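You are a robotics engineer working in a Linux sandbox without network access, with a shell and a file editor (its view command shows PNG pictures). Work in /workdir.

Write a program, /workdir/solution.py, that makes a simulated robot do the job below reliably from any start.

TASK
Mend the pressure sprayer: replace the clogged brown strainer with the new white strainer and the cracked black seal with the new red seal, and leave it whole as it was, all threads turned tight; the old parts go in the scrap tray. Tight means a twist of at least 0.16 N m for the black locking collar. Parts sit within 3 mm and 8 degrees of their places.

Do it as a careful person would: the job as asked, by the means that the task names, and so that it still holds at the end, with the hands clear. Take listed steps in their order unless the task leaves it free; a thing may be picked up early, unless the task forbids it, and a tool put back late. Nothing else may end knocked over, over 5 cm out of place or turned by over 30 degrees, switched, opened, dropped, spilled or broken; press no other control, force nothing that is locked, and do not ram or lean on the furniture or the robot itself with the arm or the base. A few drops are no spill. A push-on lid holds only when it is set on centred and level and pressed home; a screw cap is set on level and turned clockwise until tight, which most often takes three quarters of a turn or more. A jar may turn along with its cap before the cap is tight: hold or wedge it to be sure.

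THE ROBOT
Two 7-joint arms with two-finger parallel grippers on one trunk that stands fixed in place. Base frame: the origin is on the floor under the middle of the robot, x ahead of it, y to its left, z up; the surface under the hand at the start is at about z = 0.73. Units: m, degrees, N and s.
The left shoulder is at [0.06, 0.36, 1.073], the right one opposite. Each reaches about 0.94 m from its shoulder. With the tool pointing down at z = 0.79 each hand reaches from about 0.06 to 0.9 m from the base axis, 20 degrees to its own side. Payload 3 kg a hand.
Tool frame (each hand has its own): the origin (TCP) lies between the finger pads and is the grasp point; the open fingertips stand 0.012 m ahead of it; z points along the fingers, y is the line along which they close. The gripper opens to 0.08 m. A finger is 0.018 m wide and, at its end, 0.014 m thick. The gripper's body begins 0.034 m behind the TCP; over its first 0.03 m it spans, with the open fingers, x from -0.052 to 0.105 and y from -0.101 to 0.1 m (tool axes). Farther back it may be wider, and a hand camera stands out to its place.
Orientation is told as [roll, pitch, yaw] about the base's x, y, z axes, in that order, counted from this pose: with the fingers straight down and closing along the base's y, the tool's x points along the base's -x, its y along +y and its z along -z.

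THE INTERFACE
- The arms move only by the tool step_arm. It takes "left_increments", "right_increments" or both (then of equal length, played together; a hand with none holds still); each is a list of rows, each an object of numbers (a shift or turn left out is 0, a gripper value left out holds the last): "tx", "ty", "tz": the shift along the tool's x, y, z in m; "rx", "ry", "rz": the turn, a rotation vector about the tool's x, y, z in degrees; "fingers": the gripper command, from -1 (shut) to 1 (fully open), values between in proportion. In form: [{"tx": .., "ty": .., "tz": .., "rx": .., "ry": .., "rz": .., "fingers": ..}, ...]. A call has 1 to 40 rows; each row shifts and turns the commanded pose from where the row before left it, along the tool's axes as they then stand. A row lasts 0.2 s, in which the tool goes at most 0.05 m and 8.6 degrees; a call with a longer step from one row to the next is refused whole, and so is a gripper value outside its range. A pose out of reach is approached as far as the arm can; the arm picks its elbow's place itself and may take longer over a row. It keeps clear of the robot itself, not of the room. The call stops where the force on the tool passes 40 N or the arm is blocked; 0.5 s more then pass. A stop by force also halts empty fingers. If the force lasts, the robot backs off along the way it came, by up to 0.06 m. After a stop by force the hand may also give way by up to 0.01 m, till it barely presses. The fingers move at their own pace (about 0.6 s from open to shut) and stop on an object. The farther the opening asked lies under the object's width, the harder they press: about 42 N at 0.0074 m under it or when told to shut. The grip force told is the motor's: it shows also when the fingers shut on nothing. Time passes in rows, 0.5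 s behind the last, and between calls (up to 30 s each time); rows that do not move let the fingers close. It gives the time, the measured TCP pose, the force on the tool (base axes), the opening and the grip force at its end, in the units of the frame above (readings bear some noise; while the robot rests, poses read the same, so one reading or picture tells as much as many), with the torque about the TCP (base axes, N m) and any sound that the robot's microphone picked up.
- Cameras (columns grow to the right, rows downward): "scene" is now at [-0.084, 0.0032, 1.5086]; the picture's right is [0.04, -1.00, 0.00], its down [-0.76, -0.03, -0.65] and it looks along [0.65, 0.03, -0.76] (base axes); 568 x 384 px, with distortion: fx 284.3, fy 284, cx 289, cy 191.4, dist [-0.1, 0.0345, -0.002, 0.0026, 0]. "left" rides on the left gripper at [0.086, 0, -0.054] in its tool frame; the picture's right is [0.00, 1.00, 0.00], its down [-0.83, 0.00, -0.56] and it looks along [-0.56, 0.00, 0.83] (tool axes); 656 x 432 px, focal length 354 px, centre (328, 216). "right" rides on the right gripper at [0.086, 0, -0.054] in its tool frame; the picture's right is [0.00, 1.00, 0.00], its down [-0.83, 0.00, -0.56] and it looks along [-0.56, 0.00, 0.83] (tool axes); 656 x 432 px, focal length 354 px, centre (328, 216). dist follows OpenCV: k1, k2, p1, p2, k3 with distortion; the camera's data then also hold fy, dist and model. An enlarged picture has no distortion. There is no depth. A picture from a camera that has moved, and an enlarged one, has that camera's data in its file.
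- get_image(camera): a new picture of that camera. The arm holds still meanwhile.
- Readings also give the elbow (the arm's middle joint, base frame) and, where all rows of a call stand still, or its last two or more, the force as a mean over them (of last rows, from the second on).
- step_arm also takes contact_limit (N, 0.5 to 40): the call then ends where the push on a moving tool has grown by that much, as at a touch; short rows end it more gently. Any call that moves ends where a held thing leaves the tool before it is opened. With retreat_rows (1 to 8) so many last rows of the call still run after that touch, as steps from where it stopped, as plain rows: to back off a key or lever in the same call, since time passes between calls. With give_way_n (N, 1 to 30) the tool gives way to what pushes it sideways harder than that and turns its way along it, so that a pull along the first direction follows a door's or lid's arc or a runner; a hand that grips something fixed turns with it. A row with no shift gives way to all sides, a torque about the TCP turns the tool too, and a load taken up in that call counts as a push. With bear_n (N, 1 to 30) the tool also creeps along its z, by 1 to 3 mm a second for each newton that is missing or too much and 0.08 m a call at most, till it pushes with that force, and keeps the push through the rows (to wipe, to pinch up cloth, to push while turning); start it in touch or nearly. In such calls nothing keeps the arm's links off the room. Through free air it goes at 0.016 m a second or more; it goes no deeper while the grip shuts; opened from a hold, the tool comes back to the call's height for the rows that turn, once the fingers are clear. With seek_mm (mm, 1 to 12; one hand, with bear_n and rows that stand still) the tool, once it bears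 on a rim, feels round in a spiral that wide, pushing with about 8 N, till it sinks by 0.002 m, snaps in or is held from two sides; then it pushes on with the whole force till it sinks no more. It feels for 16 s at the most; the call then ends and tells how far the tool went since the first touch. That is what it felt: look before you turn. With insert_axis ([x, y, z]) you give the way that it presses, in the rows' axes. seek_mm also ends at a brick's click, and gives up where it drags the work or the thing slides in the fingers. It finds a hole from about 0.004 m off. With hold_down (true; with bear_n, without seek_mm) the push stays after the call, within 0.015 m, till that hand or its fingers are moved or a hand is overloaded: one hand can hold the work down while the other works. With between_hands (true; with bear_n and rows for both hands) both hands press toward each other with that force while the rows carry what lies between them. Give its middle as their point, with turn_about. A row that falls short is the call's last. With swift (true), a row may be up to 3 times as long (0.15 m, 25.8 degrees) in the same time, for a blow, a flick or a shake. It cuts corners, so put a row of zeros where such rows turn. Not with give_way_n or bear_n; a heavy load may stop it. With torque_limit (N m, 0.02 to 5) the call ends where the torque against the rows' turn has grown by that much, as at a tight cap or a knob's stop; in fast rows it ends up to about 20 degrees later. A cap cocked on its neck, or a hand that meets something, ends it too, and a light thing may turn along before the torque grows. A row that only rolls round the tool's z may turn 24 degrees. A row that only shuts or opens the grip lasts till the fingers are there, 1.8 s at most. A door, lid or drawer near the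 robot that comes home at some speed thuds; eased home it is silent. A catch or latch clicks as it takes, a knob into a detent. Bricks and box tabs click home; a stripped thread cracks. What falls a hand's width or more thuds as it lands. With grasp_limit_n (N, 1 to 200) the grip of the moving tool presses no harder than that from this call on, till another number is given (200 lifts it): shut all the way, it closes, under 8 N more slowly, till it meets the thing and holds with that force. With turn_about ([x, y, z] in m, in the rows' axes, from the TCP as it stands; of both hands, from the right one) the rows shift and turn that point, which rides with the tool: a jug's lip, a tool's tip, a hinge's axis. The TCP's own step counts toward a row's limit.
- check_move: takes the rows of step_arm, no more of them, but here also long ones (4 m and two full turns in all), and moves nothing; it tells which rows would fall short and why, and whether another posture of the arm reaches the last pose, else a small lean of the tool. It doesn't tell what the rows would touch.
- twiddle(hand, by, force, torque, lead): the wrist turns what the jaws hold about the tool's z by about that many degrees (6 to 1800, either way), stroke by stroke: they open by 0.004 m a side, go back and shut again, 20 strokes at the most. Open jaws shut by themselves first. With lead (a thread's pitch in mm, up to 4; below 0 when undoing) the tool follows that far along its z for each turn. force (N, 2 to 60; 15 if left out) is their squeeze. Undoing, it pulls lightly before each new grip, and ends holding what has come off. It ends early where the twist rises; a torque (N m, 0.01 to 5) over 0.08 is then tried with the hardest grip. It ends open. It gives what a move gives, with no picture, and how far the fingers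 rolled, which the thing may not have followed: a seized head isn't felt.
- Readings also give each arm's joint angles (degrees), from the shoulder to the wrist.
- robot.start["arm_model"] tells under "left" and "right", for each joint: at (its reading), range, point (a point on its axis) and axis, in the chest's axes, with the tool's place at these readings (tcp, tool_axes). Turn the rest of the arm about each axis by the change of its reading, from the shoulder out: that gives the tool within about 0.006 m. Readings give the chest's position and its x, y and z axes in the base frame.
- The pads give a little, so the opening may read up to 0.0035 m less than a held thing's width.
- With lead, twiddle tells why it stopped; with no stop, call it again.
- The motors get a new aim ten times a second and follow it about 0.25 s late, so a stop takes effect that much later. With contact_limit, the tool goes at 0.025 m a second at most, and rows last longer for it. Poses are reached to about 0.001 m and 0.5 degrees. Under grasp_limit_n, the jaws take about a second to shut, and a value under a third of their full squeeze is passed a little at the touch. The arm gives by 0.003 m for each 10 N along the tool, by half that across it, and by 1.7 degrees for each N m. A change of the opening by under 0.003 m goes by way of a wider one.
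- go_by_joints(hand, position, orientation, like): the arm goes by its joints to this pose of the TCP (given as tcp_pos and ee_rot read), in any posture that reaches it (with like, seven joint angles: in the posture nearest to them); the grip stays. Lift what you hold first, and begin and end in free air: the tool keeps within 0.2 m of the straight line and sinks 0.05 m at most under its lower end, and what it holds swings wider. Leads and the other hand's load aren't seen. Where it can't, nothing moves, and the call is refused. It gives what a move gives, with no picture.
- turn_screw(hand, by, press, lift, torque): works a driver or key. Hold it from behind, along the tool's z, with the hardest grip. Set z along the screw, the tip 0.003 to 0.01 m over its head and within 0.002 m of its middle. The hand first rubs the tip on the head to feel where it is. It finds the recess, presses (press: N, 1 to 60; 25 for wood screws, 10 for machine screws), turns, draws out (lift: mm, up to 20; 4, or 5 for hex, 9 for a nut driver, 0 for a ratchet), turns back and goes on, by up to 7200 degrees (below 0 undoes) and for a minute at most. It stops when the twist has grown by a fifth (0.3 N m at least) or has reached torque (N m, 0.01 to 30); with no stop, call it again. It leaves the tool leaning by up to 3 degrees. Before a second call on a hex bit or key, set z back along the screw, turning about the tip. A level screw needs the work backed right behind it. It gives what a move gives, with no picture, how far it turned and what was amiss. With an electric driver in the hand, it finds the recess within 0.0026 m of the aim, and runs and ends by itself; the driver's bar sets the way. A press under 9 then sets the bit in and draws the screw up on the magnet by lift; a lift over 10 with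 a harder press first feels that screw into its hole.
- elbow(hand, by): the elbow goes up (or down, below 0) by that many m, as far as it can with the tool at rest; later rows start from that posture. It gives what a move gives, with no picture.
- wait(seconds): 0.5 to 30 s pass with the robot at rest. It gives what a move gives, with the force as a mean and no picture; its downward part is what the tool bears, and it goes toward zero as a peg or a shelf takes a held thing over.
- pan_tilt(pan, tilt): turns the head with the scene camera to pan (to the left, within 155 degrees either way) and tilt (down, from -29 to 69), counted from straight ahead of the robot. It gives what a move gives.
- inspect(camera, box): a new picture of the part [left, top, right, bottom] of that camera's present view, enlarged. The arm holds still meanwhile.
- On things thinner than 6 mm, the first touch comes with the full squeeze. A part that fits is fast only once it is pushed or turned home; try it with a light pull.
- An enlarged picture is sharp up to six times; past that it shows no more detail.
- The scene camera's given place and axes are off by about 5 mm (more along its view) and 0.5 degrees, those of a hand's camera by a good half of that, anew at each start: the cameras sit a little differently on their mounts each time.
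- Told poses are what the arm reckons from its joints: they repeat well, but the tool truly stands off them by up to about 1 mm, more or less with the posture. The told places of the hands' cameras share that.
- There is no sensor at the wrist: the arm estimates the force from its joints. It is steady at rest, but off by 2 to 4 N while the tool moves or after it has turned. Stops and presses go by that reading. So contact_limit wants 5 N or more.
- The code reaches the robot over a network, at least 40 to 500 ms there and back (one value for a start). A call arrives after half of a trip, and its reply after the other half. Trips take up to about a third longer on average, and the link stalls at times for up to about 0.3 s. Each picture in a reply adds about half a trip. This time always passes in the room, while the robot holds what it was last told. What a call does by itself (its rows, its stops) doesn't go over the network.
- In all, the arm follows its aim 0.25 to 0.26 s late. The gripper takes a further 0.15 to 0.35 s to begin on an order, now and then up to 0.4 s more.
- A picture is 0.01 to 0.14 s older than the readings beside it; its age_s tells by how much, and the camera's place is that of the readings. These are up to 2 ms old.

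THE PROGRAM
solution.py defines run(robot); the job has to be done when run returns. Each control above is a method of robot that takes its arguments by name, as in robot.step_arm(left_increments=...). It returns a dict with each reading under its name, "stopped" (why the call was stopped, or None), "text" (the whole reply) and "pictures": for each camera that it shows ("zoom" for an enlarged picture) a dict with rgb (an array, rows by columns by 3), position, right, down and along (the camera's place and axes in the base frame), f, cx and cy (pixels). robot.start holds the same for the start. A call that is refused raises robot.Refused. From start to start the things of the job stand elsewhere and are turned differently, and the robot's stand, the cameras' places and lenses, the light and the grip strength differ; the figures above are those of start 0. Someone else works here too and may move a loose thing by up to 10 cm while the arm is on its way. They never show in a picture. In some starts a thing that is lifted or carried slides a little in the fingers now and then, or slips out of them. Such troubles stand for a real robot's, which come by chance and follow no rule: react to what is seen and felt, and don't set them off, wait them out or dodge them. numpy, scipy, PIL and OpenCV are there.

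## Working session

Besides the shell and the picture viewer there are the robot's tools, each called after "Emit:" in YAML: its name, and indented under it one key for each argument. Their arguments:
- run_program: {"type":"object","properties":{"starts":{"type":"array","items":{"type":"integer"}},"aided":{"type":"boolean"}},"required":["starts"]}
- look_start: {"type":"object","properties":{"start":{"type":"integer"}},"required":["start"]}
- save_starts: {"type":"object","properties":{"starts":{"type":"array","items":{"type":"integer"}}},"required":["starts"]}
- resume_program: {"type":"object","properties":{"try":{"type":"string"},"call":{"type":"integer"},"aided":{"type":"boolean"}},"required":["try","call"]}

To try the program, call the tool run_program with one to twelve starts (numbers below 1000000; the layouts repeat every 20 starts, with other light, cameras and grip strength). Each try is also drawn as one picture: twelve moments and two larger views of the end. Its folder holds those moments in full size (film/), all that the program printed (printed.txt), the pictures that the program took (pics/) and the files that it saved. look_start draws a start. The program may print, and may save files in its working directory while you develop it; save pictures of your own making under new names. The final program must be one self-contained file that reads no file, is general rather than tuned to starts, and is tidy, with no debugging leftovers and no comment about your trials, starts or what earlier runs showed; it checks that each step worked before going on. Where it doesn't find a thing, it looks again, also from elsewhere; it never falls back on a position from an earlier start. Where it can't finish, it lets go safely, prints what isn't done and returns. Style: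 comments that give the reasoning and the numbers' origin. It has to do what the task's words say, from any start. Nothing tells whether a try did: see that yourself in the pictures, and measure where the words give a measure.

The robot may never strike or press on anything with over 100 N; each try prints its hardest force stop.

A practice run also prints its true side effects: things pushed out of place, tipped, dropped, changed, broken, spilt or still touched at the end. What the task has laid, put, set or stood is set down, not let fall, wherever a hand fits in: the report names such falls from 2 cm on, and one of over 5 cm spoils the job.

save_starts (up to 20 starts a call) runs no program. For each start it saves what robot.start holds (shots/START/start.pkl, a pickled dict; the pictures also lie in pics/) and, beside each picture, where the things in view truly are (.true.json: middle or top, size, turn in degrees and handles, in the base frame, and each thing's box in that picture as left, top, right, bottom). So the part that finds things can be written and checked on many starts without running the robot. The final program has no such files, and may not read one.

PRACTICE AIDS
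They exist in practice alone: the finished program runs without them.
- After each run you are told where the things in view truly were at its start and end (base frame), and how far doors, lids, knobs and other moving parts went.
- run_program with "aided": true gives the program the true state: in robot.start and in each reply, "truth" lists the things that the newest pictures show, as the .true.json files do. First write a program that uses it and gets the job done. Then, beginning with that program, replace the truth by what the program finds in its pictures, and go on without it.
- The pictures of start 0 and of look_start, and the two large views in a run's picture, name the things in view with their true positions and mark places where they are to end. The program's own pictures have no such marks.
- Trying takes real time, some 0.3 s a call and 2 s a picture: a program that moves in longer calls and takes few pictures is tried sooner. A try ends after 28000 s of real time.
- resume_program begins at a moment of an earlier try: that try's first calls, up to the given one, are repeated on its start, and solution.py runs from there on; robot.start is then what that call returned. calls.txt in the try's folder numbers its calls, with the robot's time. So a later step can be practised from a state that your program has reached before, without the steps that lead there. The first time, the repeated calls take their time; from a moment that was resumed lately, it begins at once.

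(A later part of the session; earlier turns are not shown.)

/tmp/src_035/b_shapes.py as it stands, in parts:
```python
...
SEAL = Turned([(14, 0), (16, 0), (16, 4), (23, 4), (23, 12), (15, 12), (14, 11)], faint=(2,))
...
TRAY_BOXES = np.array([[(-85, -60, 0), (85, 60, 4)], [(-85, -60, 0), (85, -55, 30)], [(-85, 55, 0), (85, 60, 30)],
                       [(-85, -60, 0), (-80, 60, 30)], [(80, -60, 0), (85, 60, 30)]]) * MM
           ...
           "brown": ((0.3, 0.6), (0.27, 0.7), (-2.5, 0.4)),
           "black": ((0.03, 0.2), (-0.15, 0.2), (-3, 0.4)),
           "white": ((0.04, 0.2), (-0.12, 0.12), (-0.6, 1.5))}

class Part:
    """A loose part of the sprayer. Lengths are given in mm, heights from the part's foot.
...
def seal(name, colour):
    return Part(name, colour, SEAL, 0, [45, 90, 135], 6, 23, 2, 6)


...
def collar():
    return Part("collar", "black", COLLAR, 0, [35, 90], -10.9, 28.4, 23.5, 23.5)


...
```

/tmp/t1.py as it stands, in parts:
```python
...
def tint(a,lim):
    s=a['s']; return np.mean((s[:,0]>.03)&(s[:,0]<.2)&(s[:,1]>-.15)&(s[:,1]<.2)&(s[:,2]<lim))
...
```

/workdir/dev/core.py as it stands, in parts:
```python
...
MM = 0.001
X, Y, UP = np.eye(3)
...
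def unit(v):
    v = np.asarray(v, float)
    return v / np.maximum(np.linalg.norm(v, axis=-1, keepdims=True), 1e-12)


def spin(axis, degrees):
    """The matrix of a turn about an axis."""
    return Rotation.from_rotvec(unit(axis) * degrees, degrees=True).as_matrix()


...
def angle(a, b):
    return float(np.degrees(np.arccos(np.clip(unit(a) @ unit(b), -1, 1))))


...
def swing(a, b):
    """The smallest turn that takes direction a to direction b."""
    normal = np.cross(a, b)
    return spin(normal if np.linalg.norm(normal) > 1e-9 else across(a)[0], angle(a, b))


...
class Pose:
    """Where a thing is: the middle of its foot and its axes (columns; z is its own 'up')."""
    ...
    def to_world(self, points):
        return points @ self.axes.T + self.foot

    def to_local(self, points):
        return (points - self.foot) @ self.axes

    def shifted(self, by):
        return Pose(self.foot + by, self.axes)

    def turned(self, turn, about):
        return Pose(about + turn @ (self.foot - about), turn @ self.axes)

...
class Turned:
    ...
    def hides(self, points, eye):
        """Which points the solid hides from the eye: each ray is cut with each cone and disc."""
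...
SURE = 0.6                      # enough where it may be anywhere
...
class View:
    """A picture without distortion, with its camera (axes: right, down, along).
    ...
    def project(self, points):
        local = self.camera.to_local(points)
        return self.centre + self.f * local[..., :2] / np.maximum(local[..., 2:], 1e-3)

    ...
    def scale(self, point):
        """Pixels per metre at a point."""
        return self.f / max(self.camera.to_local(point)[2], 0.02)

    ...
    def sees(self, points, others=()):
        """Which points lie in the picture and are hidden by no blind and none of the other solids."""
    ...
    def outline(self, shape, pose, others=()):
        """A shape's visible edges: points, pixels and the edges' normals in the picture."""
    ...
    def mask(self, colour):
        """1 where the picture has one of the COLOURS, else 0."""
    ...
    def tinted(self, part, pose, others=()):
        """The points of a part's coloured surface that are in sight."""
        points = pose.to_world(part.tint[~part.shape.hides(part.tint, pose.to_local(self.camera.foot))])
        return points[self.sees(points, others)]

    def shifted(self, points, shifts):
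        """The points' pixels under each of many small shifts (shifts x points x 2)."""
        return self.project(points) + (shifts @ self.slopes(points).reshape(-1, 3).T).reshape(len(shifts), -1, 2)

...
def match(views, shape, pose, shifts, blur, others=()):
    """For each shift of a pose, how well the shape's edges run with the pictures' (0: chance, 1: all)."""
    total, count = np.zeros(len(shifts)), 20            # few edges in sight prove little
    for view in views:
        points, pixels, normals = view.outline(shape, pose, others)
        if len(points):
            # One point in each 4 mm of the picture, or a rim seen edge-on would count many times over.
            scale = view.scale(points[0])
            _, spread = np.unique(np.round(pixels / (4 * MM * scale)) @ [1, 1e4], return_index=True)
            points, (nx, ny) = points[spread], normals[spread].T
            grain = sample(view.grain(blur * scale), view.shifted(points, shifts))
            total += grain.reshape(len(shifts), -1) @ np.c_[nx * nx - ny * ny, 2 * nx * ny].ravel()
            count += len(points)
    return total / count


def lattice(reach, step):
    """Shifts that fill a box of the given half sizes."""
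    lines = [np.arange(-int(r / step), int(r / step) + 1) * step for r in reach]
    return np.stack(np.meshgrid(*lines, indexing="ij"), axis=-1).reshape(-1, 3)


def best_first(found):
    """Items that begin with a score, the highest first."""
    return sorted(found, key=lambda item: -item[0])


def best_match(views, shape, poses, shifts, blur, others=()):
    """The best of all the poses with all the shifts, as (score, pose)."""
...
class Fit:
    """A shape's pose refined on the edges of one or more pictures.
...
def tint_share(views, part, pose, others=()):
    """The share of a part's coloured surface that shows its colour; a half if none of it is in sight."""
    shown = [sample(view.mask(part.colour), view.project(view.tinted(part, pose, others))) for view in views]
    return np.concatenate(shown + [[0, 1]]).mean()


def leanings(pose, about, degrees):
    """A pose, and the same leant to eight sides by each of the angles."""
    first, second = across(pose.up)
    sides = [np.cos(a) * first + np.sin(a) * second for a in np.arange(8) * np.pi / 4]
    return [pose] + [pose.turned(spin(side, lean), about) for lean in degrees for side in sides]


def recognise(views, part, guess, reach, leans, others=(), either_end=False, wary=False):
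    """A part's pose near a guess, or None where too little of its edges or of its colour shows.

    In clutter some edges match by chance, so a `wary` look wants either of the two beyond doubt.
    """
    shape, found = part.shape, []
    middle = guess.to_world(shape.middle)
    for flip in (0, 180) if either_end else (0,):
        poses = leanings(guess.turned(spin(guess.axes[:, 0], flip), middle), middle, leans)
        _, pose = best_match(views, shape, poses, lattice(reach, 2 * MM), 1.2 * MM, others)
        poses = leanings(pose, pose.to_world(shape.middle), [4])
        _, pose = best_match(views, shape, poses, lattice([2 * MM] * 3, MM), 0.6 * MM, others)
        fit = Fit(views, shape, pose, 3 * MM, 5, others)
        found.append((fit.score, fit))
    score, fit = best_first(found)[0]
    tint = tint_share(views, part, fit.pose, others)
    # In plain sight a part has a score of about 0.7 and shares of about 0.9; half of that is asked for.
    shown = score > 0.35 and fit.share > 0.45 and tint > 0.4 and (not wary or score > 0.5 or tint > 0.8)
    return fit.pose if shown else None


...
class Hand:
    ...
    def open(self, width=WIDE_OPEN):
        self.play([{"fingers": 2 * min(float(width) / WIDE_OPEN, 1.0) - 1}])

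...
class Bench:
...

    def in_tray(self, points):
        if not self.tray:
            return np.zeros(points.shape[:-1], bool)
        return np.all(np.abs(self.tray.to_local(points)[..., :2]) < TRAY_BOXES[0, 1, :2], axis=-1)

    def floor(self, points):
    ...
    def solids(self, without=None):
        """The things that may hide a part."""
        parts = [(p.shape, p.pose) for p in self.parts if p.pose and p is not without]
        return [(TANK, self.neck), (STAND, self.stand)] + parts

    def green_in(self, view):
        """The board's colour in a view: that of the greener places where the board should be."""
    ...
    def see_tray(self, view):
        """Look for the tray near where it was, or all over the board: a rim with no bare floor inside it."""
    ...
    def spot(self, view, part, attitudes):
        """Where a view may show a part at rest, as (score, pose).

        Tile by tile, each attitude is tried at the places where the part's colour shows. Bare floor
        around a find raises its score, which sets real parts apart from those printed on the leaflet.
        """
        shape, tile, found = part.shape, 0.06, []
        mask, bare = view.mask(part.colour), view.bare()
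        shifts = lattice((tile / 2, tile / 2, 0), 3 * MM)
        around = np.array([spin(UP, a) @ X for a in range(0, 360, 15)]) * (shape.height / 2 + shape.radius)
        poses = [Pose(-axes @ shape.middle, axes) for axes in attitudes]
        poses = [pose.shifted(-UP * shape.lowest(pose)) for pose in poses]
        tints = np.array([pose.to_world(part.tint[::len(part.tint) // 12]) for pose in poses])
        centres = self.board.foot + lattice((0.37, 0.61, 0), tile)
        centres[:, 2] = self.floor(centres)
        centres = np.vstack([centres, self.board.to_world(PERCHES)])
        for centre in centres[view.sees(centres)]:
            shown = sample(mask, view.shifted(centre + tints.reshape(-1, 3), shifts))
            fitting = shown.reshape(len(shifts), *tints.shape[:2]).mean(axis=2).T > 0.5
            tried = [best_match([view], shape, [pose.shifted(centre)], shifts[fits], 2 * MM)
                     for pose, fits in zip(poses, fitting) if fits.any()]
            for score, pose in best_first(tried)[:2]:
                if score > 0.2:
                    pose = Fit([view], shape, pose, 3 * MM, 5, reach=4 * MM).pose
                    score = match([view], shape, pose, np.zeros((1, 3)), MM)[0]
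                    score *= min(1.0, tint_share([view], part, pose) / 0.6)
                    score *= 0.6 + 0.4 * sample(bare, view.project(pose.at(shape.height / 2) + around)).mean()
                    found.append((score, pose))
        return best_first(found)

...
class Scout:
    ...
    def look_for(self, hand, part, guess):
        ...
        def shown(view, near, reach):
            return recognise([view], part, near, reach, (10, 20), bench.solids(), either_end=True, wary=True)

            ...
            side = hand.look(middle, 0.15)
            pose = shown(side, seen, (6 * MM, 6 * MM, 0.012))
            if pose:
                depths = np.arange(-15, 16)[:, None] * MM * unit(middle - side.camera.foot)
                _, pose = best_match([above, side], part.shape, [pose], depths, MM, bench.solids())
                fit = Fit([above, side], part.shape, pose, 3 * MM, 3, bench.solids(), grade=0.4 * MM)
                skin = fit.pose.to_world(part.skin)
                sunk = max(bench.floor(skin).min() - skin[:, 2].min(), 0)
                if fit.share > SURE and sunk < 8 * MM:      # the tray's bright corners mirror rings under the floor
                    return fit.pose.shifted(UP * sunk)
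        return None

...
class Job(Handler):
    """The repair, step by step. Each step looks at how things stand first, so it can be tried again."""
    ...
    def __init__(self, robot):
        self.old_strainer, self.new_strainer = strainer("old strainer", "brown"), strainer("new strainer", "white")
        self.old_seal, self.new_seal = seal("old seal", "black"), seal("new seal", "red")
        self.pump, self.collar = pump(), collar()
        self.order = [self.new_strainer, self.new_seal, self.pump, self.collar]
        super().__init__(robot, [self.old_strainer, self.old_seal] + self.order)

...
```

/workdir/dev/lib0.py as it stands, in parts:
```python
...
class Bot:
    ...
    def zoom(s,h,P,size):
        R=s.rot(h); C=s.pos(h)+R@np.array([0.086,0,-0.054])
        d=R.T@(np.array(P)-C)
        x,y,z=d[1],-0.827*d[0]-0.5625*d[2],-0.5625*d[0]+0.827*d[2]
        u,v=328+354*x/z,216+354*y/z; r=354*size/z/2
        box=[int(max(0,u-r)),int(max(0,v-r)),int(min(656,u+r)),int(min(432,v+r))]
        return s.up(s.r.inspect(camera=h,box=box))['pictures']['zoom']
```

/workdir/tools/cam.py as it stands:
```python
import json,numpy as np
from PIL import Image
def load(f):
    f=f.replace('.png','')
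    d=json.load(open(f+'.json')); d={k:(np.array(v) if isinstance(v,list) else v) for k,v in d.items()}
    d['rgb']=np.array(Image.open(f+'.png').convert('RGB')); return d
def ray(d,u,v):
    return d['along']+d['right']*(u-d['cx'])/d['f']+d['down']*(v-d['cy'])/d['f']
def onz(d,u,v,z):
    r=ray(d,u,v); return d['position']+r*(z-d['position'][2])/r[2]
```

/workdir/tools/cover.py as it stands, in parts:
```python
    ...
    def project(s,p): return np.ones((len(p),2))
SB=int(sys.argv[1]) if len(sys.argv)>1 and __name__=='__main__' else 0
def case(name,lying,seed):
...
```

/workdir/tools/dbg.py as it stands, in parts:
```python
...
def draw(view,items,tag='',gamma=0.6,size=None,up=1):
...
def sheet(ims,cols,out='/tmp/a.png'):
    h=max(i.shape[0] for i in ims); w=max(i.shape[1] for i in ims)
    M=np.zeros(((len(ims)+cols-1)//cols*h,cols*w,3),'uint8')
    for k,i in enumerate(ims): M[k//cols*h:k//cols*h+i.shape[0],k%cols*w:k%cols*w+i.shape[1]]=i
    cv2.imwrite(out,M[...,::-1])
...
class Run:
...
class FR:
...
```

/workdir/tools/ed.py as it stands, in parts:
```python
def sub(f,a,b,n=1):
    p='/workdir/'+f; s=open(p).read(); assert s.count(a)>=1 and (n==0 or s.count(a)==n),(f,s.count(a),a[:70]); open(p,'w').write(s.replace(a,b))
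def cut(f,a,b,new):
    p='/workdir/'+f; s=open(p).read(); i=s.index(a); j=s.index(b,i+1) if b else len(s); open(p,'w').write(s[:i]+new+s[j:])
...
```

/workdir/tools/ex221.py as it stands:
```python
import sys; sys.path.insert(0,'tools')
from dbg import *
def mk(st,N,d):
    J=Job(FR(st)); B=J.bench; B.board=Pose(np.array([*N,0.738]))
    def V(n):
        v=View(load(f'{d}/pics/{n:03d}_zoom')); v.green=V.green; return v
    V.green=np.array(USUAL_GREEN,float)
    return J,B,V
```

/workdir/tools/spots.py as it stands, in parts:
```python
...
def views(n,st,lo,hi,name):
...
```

View /tmp/a.png

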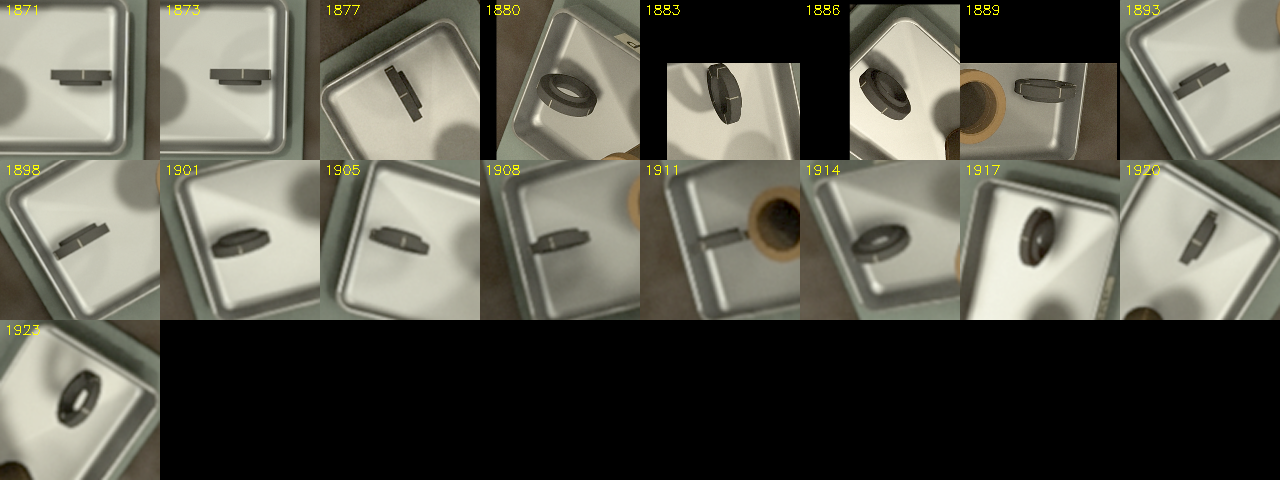

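```bash
cd /workdir/tools; cat ed.py; sed -n 52,60p ../src/b_shapes.py; python3 - <<'EOF'
from ed import *
sub(B,'''           "black": ((0.03, 0.2), (-0.15, 0.2), (-3, 0.4)),
''','''           "glossy black": ((0.03, 0.2), (-0.15, 0.2), (-3, 0.4)),
           "dull black": ((0.03, 0.22), (-0.15, 0.2), (-3, -0.2)),
''')
sub(B,'Part("collar", "black",','Part("collar", "glossy black",')
sub(F,'seal("old seal", "black")','seal("old seal", "dull black")')
sub(E,'''    def in_tray(self, points):
        if not self.tray:
            return np.zeros(points.shape[:-1], bool)
        return np.all(np.abs(self.tray.to_local(points)[..., :2]) < TRAY_BOXES[0, 1, :2], axis=-1)
''','''    def in_tray(self, points, margin=0.0):
        if not self.tray:
            return np.zeros(points.shape[:-1], bool)
        return np.all(np.abs(self.tray.to_local(points)[..., :2]) < TRAY_BOXES[0, 1, :2] - margin, axis=-1)

    def in_wall(self, points):
        """Where the tray's wall leaves no room for a part's middle. From above, the wall looks like a seal on edge."""
        return self.in_tray(points, -5 * MM) & ~self.in_tray(points, 10 * MM)
''')
sub(E,'''.mean(axis=2).T > 0.5
''','''.mean(axis=2).T > 0.5
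            fitting &= ~self.in_wall(centre + shifts)
''')
sub(F,'''                if fit.share > SURE and sunk < 8 * MM:      # the tray's bright corners mirror rings under the floor
''','''                # The tray's bright corners mirror rings that would lie under the floor or in the wall.
                if fit.share > SURE and sunk < 8 * MM and not bench.in_wall(fit.pose.to_world(part.shape.middle)):
''')
EOF
cd ..; cat > /tmp/t2.py <<'EOF'
import sys; sys.path.insert(0,'tools')
from ex221 import *
d='runs/035_start221'
J,B,V=mk(221,(0.455,0.09),d)
V.green=B.green_in(V(357))
p=J.old_seal; B.see_tray(V(341)); T0=B.tray
fs=sorted(glob.glob(d+'/pics/*zoom.json'),key=lambda f:int(f.split('/')[-1].split('_')[0]))
A={'old':p.attitudes,'60':p.attitudes[:2]+[spin(UP,a)@spin(X,t) for t in (30,60,90,120,150) for a in range(0,360,30)],'60f':p.attitudes[:2]+[spin(UP,a)@spin(X,t) for t in (30,60,90,120,150) for a in range(0,360,15)]}
cnt=0
for f in fs:
    n=int(f.split('/')[-1].split('_')[0])
    mid=np.array([.513,.1,.754]) if n<1860 else np.array([0.381,-0.165,0.765])
    j=json.load(open(f))
    if n<285 or not 600<j['f']<1000 or j['position'][2]<1.1 or j['position'][2]>1.3: continue
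    v=V(n)
    if not v.sees(mid[None],B.solids())[0]: continue
    if n>1860:
        cnt+=1
        if cnt>10: break
    B.tray=T0
    if not B.see_tray(v): B.tray=T0
    s=f'{n} {round(v.f)} {v.camera.foot-mid}'
    for att in A.values():
        t=time.time(); found=B.spot(v,p,att)
        rank=[(i,float(round(s,2)),q) for i,(s,q) in enumerate(found) if np.linalg.norm(q.to_world(SEAL.middle)-mid)<.025][:1]
        s+=f' | {[r[:2] for r in rank]} {time.time()-t:.0f}s'
        if rank and v.f>500:
            r=recognise([v],p,rank[0][2],(4*MM,4*MM,0),(10,20),B.solids(),either_end=True)
            if r: fit=Fit([v],SEAL,r,MM,1); s+=' %.2f %.2f t%.2f %d'%(fit.score,fit.share,tint_share([v],p,r,B.solids()),angle(r.up,UP))
    print(s)
EOF
./py /tmp/t2.py
```

```text
def sub(f,a,b,n=1):
    p='/workdir/'+f; s=open(p).read(); assert s.count(a)>=1 and (n==0 or s.count(a)==n),(f,s.count(a),a[:70]); open(p,'w').write(s.replace(a,b))
def cut(f,a,b,new):
    p='/workdir/'+f; s=open(p).read(); i=s.index(a); j=s.index(b,i+1) if b else len(s); open(p,'w').write(s[:i]+new+s[j:])
A,B,C,D,E,F=['src/%s.py'%n for n in 'a_head b_shapes c_vision d_hands e_bench f_job'.split()]
# board's own value in the same camera; that takes out the light and the camera's cast.
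COLOURS = {"board": ((-0.05, 0.05), (-0.08, 0.1), (-1.6, 0.4)),
           "table": ((0.18, 0.36), (0.0, 0.24), (-2.5, -0.5)),
           "red": ((0.55, 3), (-0.2, 0.6), (-2.5, 1)),
           "yellow": ((0.0, 0.55), (0.55, 4), (-2.5, 1)),
           "brown": ((0.3, 0.6), (0.27, 0.7), (-2.5, 0.4)),
           "black": ((0.03, 0.2), (-0.15, 0.2), (-3, 0.4)),
           "white": ((0.04, 0.2), (-0.12, 0.12), (-0.6, 1.5))}

288 796 [ 0.01 -0.01  0.43] | [(0, 0.27)] 1s | [(21, 0.1)] 1s | [(20, 0.12)] 2s
443 796 [ 0.01 -0.01  0.43] | [(16, 0.1)] 1s | [(19, 0.1)] 1s | [(24, 0.09)] 2s
526 769 [ 0.07 -0.02  0.43] | [(16, 0.13)] 1s | [(17, 0.13)] 1s | [(16, 0.13)] 2s
654 793 [ 0.01 -0.01  0.43] | [(0, 0.29)] 1s | [(0, 0.37)] 1s 0.41 0.67 t0.98 59 | [(0, 0.37)] 2s 0.41 0.67 t0.98 59
701 769 [ 0.07 -0.02  0.43] | [(15, 0.14)] 1s | [(17, 0.14)] 1s | [(19, 0.14)] 3s
765 769 [ 0.03 -0.03  0.43] | [(4, 0.2)] 1s | [(6, 0.2)] 1s | [(5, 0.2)] 2s
895 729 [ 0.03 -0.03  0.43] | [(1, 0.29)] 1s | [(7, 0.2)] 1s | [(7, 0.2)] 3s
1009 693 [0.   0.14 0.43] | [(0, 0.27)] 1s | [(1, 0.27)] 1s | [(11, 0.15)] 3s
1186 796 [ 0.01 -0.01  0.43] | [(0, 0.3)] 1s | [(0, 0.27)] 1s | [(0, 0.27)] 2s
1428 796 [ 0.01 -0.01  0.43] | [(0, 0.36)] 1s 0.46 0.64 t0.96 59 | [(0, 0.37)] 1s | [(0, 0.37)] 2s
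1468 765 [-0.02 -0.01  0.43] | [(4, 0.23)] 1s 0.37 0.67 t0.46 91 | [(0, 0.36)] 1s 0.48 0.60 t0.91 58 | [(0, 0.36)] 2s 0.48 0.60 t0.91 58
1506 769 [0.   0.   0.43] | [(0, 0.43)] 1s 0.46 0.62 t0.96 58 | [(0, 0.38)] 2s | [(0, 0.38)] 3s
1542 769 [0.   0.   0.43] | [(0, 0.4)] 1s 0.51 0.69 t0.96 58 | [(0, 0.41)] 1s | [(0, 0.41)] 2s
1584 769 [0.   0.   0.43] | [(0, 0.4)] 1s 0.47 0.67 t0.98 58 | [(0, 0.37)] 2s | [(0, 0.37)] 3s
1620 769 [ 0.   -0.    0.43] | [(0, 0.41)] 1s 0.48 0.67 t0.98 58 | [(0, 0.33)] 1s 0.48 0.68 t0.98 59 | [(0, 0.33)] 2s 0.48 0.68 t0.98 59
1812 796 [ 0.01 -0.01  0.43] | [(0, 0.38)] 1s 0.47 0.64 t0.96 58 | [(0, 0.43)] 1s 0.45 0.65 t0.95 59 | [(0, 0.43)] 2s 0.45 0.65 t0.95 59
1871 646 [0.   0.05 0.42] | [(1, 0.31)] 1s | [(1, 0.31)] 2s | [(1, 0.31)] 3s
1873 988 [0.   0.05 0.42] | [(0, 0.33)] 1s 0.58 0.97 t0.88 89 | [(0, 0.33)] 1s 0.58 0.97 t0.88 89 | [(0, 0.33)] 1s 0.58 0.97 t0.88 89
1877 660 [0.   0.01 0.42] | [(6, 0.18)] 1s 0.55 0.96 t0.93 89 | [(7, 0.18)] 1s 0.55 0.96 t0.93 89 | [(8, 0.18)] 2s 0.55 0.96 t0.93 89
1893 648 [0.   0.05 0.42] | [(0, 0.36)] 1s | [(0, 0.36)] 2s | [(0, 0.36)] 3s
1898 648 [0.   0.05 0.42] | [(0, 0.35)] 1s | [(0, 0.35)] 2s | [(0, 0.35)] 3s
1930 769 [-0.05  0.07  0.42] | [(4, 0.24)] 1s 0.53 0.76 t0.92 89 | [(6, 0.24)] 1s | [(5, 0.24)] 2s
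1978 769 [0.06 0.05 0.41] | [(0, 0.28)] 1s 0.51 0.64 t0.94 90 | [(0, 0.28)] 1s 0.51 0.64 t0.94 90 | [(0, 0.28)] 1s 0.51 0.64 t0.94 90
2009 758 [-0.05  0.11  0.42] | [(6, 0.23)] 1s 0.51 0.75 t0.97 88 | [(8, 0.22)] 2s 0.51 0.76 t0.97 88 | [(8, 0.22)] 3s 0.51 0.76 t0.97 88
2024 769 [ 0.05 -0.01  0.42] | [(0, 0.26)] 0s 0.55 0.59 t0.70 89 | [(1, 0.26)] 1s 0.55 0.59 t0.70 89 | [(0, 0.26)] 1s 0.55 0.59 t0.70 89
2039 773 [-0.14  0.01  0.41] | [(1, 0.33)] 1s 0.57 0.61 t0.59 89 | [(4, 0.33)] 2s 0.57 0.61 t0.59 89 | [(4, 0.33)] 3s 0.57 0.61 t0.59 89
```

```bash
cd /workdir; sed -n 95,192p src/a_head.py; cat > /tmp/t3.py <<'EOF'
import sys; sys.path.insert(0,'tools')
from ex221 import *
d='runs/035_start221'
J,B,V=mk(221,(0.455,0.09),d)
V.green=B.green_in(V(357))
p=J.old_seal; B.see_tray(V(341)); T0=B.tray
ims=[];ms=[]
for n in (288,526,1009,1186,1871,1877,1893):
    mid=np.array([.513,.1,.754]) if n<1860 else np.array([0.381,-0.165,0.765])
    v=V(n); B.tray=T0
    if not B.see_tray(v): B.tray=T0
    found=[q for s,q in B.spot(v,p,p.attitudes) if np.linalg.norm(q.to_world(SEAL.middle)-mid)<.06][:3]
    c=np.int32(v.project(mid)*2); h=int(v.scale(mid)*.06*2)
    for L,im in ((ims,draw(v,[(SEAL,q) for q in found],up=2)),(ms,cv2.resize(np.uint8(np.dstack([v.mask(p.colour)*255]*3)),None,fx=2,fy=2))):
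        im=np.pad(im,((900,900),(900,900),(0,0)))[c[1]+900-h:c[1]+900+h,c[0]+900-h:c[0]+900+h]
        im=cv2.resize(im,(230,230),interpolation=cv2.INTER_AREA); cv2.putText(im,str(n),(4,14),0,.45,(255,255,0)); L.append(im)
sheet(ims+ms,7)
EOF
./py /tmp/t3.py
```

```text
    def inverse(self):
        return Pose(-self.foot @ self.axes, self.axes.T)

    def __matmul__(self, inner):
        return Pose(self.to_world(inner.foot), self.axes @ inner.axes)


class Turned:
    """A solid of revolution, given by its outline as (radius, height) in mm.

    The outline runs outward along the underside, up the outside and inward over the top.
    The corners listed in `faint` show no dependable line and are left out of the edges.
    """

    def __init__(self, outline, faint=()):
        self.outline = np.array(outline, float) * MM
        self.radius, self.height = self.outline.max(axis=0)
        self.middle = UP * (self.height + self.outline[:, 1].min()) / 2
        self.steps = np.roll(self.outline, -1, axis=0) - self.outline
        turn = np.linspace(0, 2 * np.pi, 48, endpoint=False)
        out = np.c_[np.cos(turn), np.sin(turn), 0 * turn]
        rings = [r * out + z * UP for k, (r, z) in enumerate(self.outline) if r > 0 and k not in faint]
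        self.rings = np.vstack(rings), np.tile(np.cross(UP, out), (len(rings), 1))

    def hides(self, points, eye):
        """Which points the solid hides from the eye: each ray is cut with each cone and disc."""
        ray = unit(eye - points)
        a = (ray[:, :2] ** 2).sum(1)[:, None]
        b = (ray[:, :2] * points[:, :2]).sum(1)[:, None]
        c = (points[:, :2] ** 2).sum(1)[:, None]
        z, rise = points[:, 2:], ray[:, 2:]
        (r0, z0), (dr, dz) = self.outline.T, self.steps.T
        flat = np.abs(dz) < 1e-9
        own = 0.7 * MM                      # a cut nearer than this is the point's own surface
        with np.errstate(all="ignore"):
            t = (z0 - z) / rise
            share = (np.sqrt(a * t * t + 2 * b * t + c) - r0) / dr
            hit = flat & (t > own) & (share >= 0) & (share <= 1)
            start, slope = r0 + dr / dz * (z - z0), dr / dz * rise
            qa, qb, qc = a - slope ** 2, b - start * slope, c - start ** 2
            for sign in (-1, 1):
                t = (-qb + sign * np.sqrt(qb * qb - qa * qc)) / qa
                share = (z + t * rise - z0) / dz
                hit |= ~flat & (t > own) & (share >= 0) & (share <= 1)
        return hit.any(axis=1)

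    def edges(self, eye):
        """Points and directions of the corner lines and silhouettes that the eye sees."""
        points, directions = [self.rings[0]], [self.rings[1]]
        far, bearing = np.hypot(eye[0], eye[1]) + 1e-9, np.arctan2(eye[1], eye[0])
        for (r, z), (dr, dz) in zip(self.outline, self.steps):
            if dz < 3 * MM:
                continue
            grazing = (r + dr / dz * (eye[2] - z)) / far
            if abs(grazing) < 1:
                count = int(np.ceil(dz / (3 * MM)))
                share = (np.arange(count)[:, None] + 0.5) / count
                for turn in bearing + np.arccos(grazing) * np.array([-1, 1]):
                    out = np.array([np.cos(turn), np.sin(turn), 0])
                    points.append((r + dr * share) * out + (z + dz * share) * UP)
                    directions.append(np.tile(unit(dr * out + dz * UP), (count, 1)))
        points, directions = np.vstack(points), np.vstack(directions)
        seen = ~self.hides(points, eye)
        return points[seen], directions[seen]

    def skin(self, low=-1.0, high=1.0, spacing=5 * MM):
        """Points spread over the surface between two heights."""
        points = []
        for corner, step in zip(self.outline, self.steps):
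            count = round(np.linalg.norm(step) / spacing + 0.2)
            for r, z in corner + step * (np.arange(count)[:, None] + 0.5) / max(count, 1):
                if r > 0 and low <= z <= high:
                    turn = np.linspace(0, 2 * np.pi, max(4, int(2 * np.pi * r / spacing)), endpoint=False)
                    points.append(np.c_[r * np.cos(turn), r * np.sin(turn), z + 0 * turn])
        return np.vstack(points)

    def lowest(self, pose):
        """The height of the solid's lowest point."""
        r, z = self.outline.T
        return pose.foot[2] + (z * pose.up[2] - r * np.hypot(*pose.up[:2])).min()


class Frame:
    """A thing known by straight edges, given as pairs of end points in mm."""

    def __init__(self, lines, spacing):
        points, directions = [], []
        for a, b in np.array(lines, float) * MM:
            count = int(np.linalg.norm(b - a) / spacing) + 1
            points.append(a + (b - a) * (np.arange(count)[:, None] + 0.5) / count)
            directions.append(np.tile(unit(b - a), (count, 1)))
        self.lines = np.vstack(points), np.vstack(directions)
        self.middle = self.lines[0].mean(axis=0)

    def edges(self, _eye):
        return self.lines
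```

View /tmp/a.png

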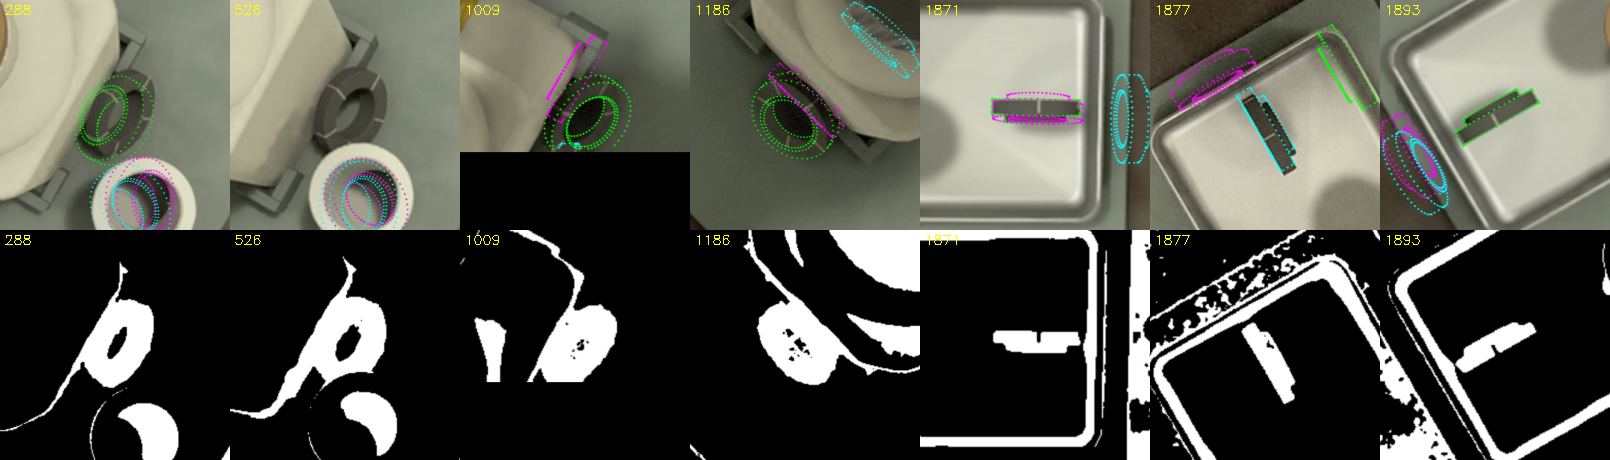

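```bash
cd /workdir; cat > tools/mkset.py <<'EOF'
import sys; sys.path.insert(0,'tools')
from ex221 import *
import os,re,collections
S=[]
for d in sorted(glob.glob('runs/0*_start*')):
    n,st=map(int,re.findall(r'\d+',d))
    if n<19 or not os.path.exists(d+'/rec.pkl'): continue
    R=Run(n,st); rooms=[(k,r) for k,r in enumerate(R.R) if r['who']=='room']; seen=[]
    for k,r in enumerate(R.R):
        if r['who']=='look_for' and r['share']>.68 and rooms and len(r['views'])==2:
            P=Pose(*r['pose']); sh=getattr(core,r['shape']); mid=P.to_world(sh.middle)
            if angle(P.up,UP)<8 and r['part']!='old seal': continue
            if any(np.linalg.norm(mid-m)<.01 for m in seen): continue
            seen.append(mid); rm=min(rooms,key=lambda t:abs(t[0]-k))[1]
            for i,v in enumerate(r['views']):
                S.append(dict(tag=f'{n}/{st}/{k}/{i}',part=r['part'],mid=mid,up=P.up,board=rm['board'],tray=rm['tray'],file=R.pics[v['seq']],v=v))
d='runs/035_start221'
J,B,V=mk(221,(0.455,0.09),d); V.green=B.green_in(V(357)); B.see_tray(V(341)); T0=B.tray
for n in (288,443,526,654,701,765,895,1186,1428,1468,1506,1620,1812,1818,1871,1873,1877,1880,1886,1893,1930,1978,2009,2024,2039):
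    v=V(n); B.tray=T0
    if not B.see_tray(v): B.tray=T0
    S.append(dict(tag=f'221/{n}',part='old seal',mid=np.array([.513,.1,.754]) if n<1860 else np.array([0.381,-0.165,0.765]),up=np.array([.86,-.06,.51]) if n<1860 else None,board=(B.board.foot,B.board.axes),tray=(B.tray.foot,B.tray.axes),file=f'{d}/pics/{n}_zoom',v=dict(cam=(v.camera.foot,v.camera.axes),blinds=[],green=V.green)))
pickle.dump(S,open('/tmp/set.pkl','wb'))
print(collections.Counter((s['part'],None if s['up'] is None else int(round(angle(s['up'],UP)/30)*30)) for s in S))
EOF
cat > tools/testset.py <<'EOF'
import sys; sys.path.insert(0,'tools')
from dbg import *
import collections,multiprocessing as mp
S=pickle.load(open('/tmp/set.pkl','rb')); J=Job(FR(0)); B=J.bench
def prep(s):
    v=s['v']; view=View(load(s['file']),Pose(*v['cam']),[(Pose(*a),b,c) for a,b,c in v['blinds']],v['green'])
    B.board=Pose(*s['board']); B.tray=s['tray'] and Pose(*s['tray'])
    return view,getattr(J,s['part'].replace(' ','_'))
def one(s):
    view,p=prep(s); t=time.process_time(); r=None
    for _,near in B.spot(view,p,p.attitudes)[:3]:
        r=r or recognise([view],p,near,(4*MM,4*MM,0),(10,20),B.solids(),either_end=True,wary=True)
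    res='none' if not r else 'false' if np.linalg.norm(view.project(r.to_world(p.shape.middle))-view.project(s['mid']))/view.scale(s['mid'])>.012 else 'ok' if s['up'] is None or angle(r.up,s['up'])<15 else 'tilt'
    return res,time.process_time()-t
if __name__=='__main__':
    cv2.setNumThreads(1)
    with mp.Pool(2) as P: out=P.map(one,S,4)
    C=collections.defaultdict(collections.Counter)
    for s,(r,t) in zip(S,out): C['221' if s['tag'].startswith('221') else s['part']][r]+=1
    for k in C: print(k,dict(C[k]))
    print('time',np.mean([t for _,t in out])); print(' '.join(f"{i}{r[0]}" for i,(r,t) in enumerate(out) if r!='ok'))
EOF
./py tools/mkset.py; export OMP_NUM_THREADS=1 OPENBLAS_NUM_THREADS=1; time ./py tools/testset.py
```

```text
Counter({('new strainer', 90): 38, ('old seal', 0): 18, ('pump', 90): 16, ('new seal', 30): 14, ('old seal', 60): 14, ('old seal', None): 11, ('collar', 180): 8, ('old strainer', 90): 8, ('collar', 90): 6, ('pump', 120): 2, ('old seal', 150): 2, ('new seal', 0): 2, ('new seal', 180): 2, ('old seal', 180): 2})
collar {'ok': 12, 'tilt': 1, 'false': 1}
pump {'ok': 17, 'none': 1}
old seal {'ok': 17, 'none': 2, 'tilt': 3}
new strainer {'ok': 38}
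old strainer {'ok': 8}
new seal {'ok': 11, 'tilt': 7}
221 {'none': 12, 'ok': 10, 'false': 3}
time 0.8827423470069931
3n 16t 18f 27n 54t 60t 70t 80t 85n 94t 96t 97t 100t 102t 110t 118n 119n 120n 121n 122n 123n 124n 125n 127n 132n 134f 135f 137n 138n 140f
real	1m6.961s
user	2m4.231s
sys	0m4.787s
```

```bash
cd /workdir; export OMP_NUM_THREADS=1; ./py - <<'EOF'
import sys; sys.path.insert(0,'tools')
from testset import *
for i in (118,121,125,127,132,137):
    s=S[i]; view,p=prep(s); shape=p.shape
    sc,guess=[(a,q) for a,q in B.spot(view,p,p.attitudes) if np.linalg.norm(q.to_world(shape.middle)-s['mid'])<.025][0]
    middle=guess.to_world(shape.middle); print(s['tag'],round(sc,2),(middle-s['mid'])/MM,guess.up)
    for flip in (0,180):
        poses = leanings(guess.turned(spin(guess.axes[:, 0], flip), middle), middle, (10,20))
        a, pose = best_match([view], shape, poses, lattice((4*MM,4*MM,0), 2 * MM), 1.2 * MM, B.solids()); u=pose.up
        poses = leanings(pose, pose.to_world(shape.middle), [4])
        b, pose = best_match([view], shape, poses, lattice([2 * MM] * 3, MM), 0.6 * MM, B.solids())
        fit = Fit([view], shape, pose, 3 * MM, 5, B.solids())
        print('   %.2f %.2f | %.2f %.2f t%.2f'%(a,b,fit.score,fit.share,tint_share([view],p,fit.pose,B.solids())),u,fit.pose.up,(fit.pose.to_world(shape.middle)-s['mid'])/MM)
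    if s['up'] is not None:
        T=Pose(np.zeros(3),swing(UP,unit(s['up']))); T=T.shifted(s['mid']-T.to_world(shape.middle))
        print('   true',[round(best_match([view],shape,[T],lattice((6*MM,6*MM,0),st),bl,B.solids())[0],2) for st,bl in ((3*MM,2*MM),(MM,2*MM),(2*MM,1.2*MM),(MM,1.2*MM),(MM/2,.6*MM))])
EOF
```

```text
221/288 0.27 [-1.22 -2.8   3.36] [ 0.71  0.03 -0.7 ]
   0.39 0.37 | 0.32 0.22 t0.78 [ 0.79 -0.09 -0.6 ] [ 0.8  -0.05 -0.6 ] [-1.39 -2.67  5.24]
   0.32 0.32 | 0.29 0.27 t0.81 [-0.85  0.21  0.49] [-0.86  0.14  0.49] [ 3.11 -2.68  3.06]
   true [np.float64(0.48), np.float64(0.48), np.float64(0.4), np.float64(0.44), np.float64(0.42)]
221/654 0.29 [ 1.17 -2.68  3.28] [ 0.72  0.02 -0.69]
   0.39 0.35 | 0.32 0.23 t0.77 [ 0.8  -0.1  -0.59] [ 0.84 -0.03 -0.55] [ 2.26 -2.36  1.61]
   0.35 0.35 | 0.30 0.22 t0.78 [-0.92 -0.02  0.4 ] [-0.89 -0.02  0.45] [0.06 0.37 2.74]
   true [np.float64(0.39), np.float64(0.47), np.float64(0.44), np.float64(0.44), np.float64(0.41)]
221/1186 0.3 [ 5.63 -3.51  4.71] [-0.66 -0.03 -0.75]
   0.38 0.34 | 0.29 0.34 t0.80 [-0.65  0.15 -0.75] [-0.64  0.17 -0.75] [ 5.45 -3.53  3.07]
   0.36 0.38 | 0.35 0.43 t0.87 [0.78 0.02 0.63] [0.83 0.   0.56] [ 2.33 -4.8   5.78]
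   true [np.float64(0.44), np.float64(0.45), np.float64(0.34), np.float64(0.43), np.float64(0.4)]
221/1468 0.23 [-1.06 -4.97  7.27] [-1.    0.02 -0.03]
   0.37 0.36 | 0.37 0.67 t0.46 [-1.    0.02 -0.03] [-1.    0.02 -0.03] [-1.1  -5.11  8.57]
   0.36 0.35 | 0.27 0.41 t0.83 [ 1.   -0.02  0.03] [ 1.   -0.02  0.03] [-0.89 -0.16  5.34]
   true [np.float64(0.48), np.float64(0.53), np.float64(0.46), np.float64(0.48), np.float64(0.48)]
221/1871 0.31 [ 2.65 -0.23 -5.01] [ 1.   -0.01  0.01]
   0.55 0.56 | 0.54 0.91 t0.39 [ 1.   -0.01  0.01] [ 1.   -0.01  0.02] [ 2.8  -0.77 -9.28]
   0.42 0.39 | 0.32 0.26 t0.42 [-0.98  0.14  0.11] [-0.98  0.16  0.12] [ 2.23 -0.32 -3.35]
221/1893 0.36 [-0.89 -0.31 -4.68] [ 1.   -0.01  0.  ]
   0.59 0.60 | 0.56 0.89 t0.39 [ 1.   -0.01  0.  ] [ 1.   -0.01  0.02] [-0.74 -0.93 -9.57]
   0.43 0.38 | 0.23 0.59 t0.78 [-0.98  0.14  0.12] [-1.    0.02  0.02] [-1.23 -2.6  -8.22]
```

```bash
cd /workdir/tools; python3 - <<'EOF'
from ed import *
sub(C,'''        """The points of a part's coloured surface that are in sight."""
        points = pose.to_world(part.tint[~part.shape.hides(part.tint, pose.to_local(self.camera.foot))])
        return points[self.sees(points, others)]
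''','''        """Points of a part's coloured surface that are in sight."""
        points = pose.to_world(part.tint[~part.shape.hides(part.tint, pose.to_local(self.camera.foot))])
        points = points[self.sees(points, others)]
        return points[self.spread(points, pose.foot)]

    def spread(self, points, near):
        """Picks one of the points in each 4 mm of the picture, or what is seen edge-on would count many times over."""
        cells = np.round(self.project(points) / (4 * MM * self.scale(near)))
        return np.unique(cells @ [1, 1e4], return_index=True)[1]
''')
sub(C,'''        points, pixels, normals = view.outline(shape, pose, others)
        if len(points):
            # One point in each 4 mm of the picture, or a rim seen edge-on would count many times over.
            scale = view.scale(points[0])
            _, spread = np.unique(np.round(pixels / (4 * MM * scale)) @ [1, 1e4], return_index=True)
''','''        points, _, normals = view.outline(shape, pose, others)
        if len(points):
            scale, spread = view.scale(points[0]), view.spread(points, points[0])
''')
EOF
cd ..; export OMP_NUM_THREADS=1 OPENBLAS_NUM_THREADS=1; ./py tools/testset.py; cd tools; python3 - <<'EOF'
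from ed import *
sub(C,'''    for flip in (0, 180) if either_end else (0,):
        poses = leanings(guess.turned(spin(guess.axes[:, 0], flip), middle), middle, leans)
''','''    guesses = [guess]
    for axis in (guess.axes[:, 0], unit(middle - views[0].camera.foot)) if either_end else ():
        guesses += [pose.turned(spin(axis, 180), middle) for pose in guesses]
    for pose in guesses:
        poses = leanings(pose, middle, leans)
''')
EOF
cd ..; ./py tools/testset.py; cd tools; python3 - <<'EOF'
from ed import *
cut(E,'''            fitting = shown.reshape''','''            for score, pose in best_first(tried)''','''            shares = shown.reshape(len(shifts), *tints.shape[:2]).mean(axis=2).T * ~self.in_wall(centre + shifts)
            fitting = shares > max(0.5, shares.max() - 0.2)
            tried = [best_match([view], shape, [pose.shifted(centre)], shifts[fits], 2 * MM)
                     for pose, fits in zip(poses, fitting) if fits.any()]
''')
EOF
cd ..; ./py tools/testset.py
```

```text
collar {'ok': 12, 'tilt': 1, 'false': 1}
pump {'ok': 17, 'none': 1}
old seal {'ok': 17, 'none': 2, 'tilt': 3}
new strainer {'ok': 38}
old strainer {'ok': 8}
new seal {'ok': 11, 'tilt': 7}
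221 {'none': 10, 'ok': 12, 'false': 3}
time 0.856240464398601
3n 16t 18f 27n 54t 60t 70t 80t 85n 94t 96t 97t 100t 102t 110t 118n 119n 120n 121n 122n 123n 124n 125n 127n 134f 135f 138n 140f
collar {'ok': 11, 'tilt': 2, 'false': 1}
pump {'ok': 17, 'none': 1}
old seal {'ok': 18, 'tilt': 3, 'none': 1}
new strainer {'ok': 38}
old strainer {'ok': 8}
new seal {'ok': 11, 'tilt': 7}
221 {'ok': 14, 'none': 7, 'false': 4}
time 0.7242045236223776
3n 16t 18f 27t 54t 60t 70t 80t 85n 86t 96t 97t 100t 102t 110t 119n 120n 121n 122n 123n 125n 132f 134f 135f 138n 140f
collar {'ok': 10, 'none': 1, 'tilt': 2, 'false': 1}
pump {'ok': 17, 'none': 1}
old seal {'ok': 19, 'none': 1, 'tilt': 2}
new strainer {'ok': 38}
old strainer {'ok': 8}
new seal {'ok': 12, 'tilt': 6}
221 {'ok': 18, 'none': 3, 'false': 4}
time 0.6154849563706293
1n 3n 16t 18f 54t 60t 70t 80t 85n 86t 96t 97t 100t 102t 119n 125n 134n 135f 137f 140f 142f
```

```bash
cd /workdir; export OMP_NUM_THREADS=1; cat > tools/showset.py <<'EOF'
import sys; sys.path.insert(0,'tools')
from testset import *
ims=[]
for i in map(int,sys.argv[1:]):
    s=S[i]; view,p=prep(s); r=None
    for _,near in B.spot(view,p,p.attitudes)[:3]:
        r=r or recognise([view],p,near,(4*MM,4*MM,0),(10,20),B.solids(),either_end=True,wary=True)
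    mid=r.to_world(p.shape.middle) if r else s['mid']; v=view
    c=np.int32(v.project(mid)*2); h=int(v.scale(mid)*.045*2)
    im=np.pad(draw(v,[(p.shape,r)] if r else [],up=2),((900,900),(900,900),(0,0)))[c[1]+900-h:c[1]+900+h,c[0]+900-h:c[0]+900+h]
    im=cv2.resize(im,(190,190),interpolation=cv2.INTER_AREA); t=str(i)
    if r: f=Fit([v],p.shape,r,MM,1,B.solids()); t+=' %.2f %.2f t%.2f %d/%s'%(f.score,f.share,tint_share([v],p,r,B.solids()),angle(r.up,UP),s['up'] is not None and int(angle(s['up'],UP)))
    cv2.putText(im,t,(2,12),0,.38,(255,255,0)); ims.append(im)
sheet(ims,7)
EOF
./py tools/showset.py 1 3 16 18 54 60 70 80 85 86 96 97 100 102 119 125 134 135 137 140 142
```

```text
(no output)
```

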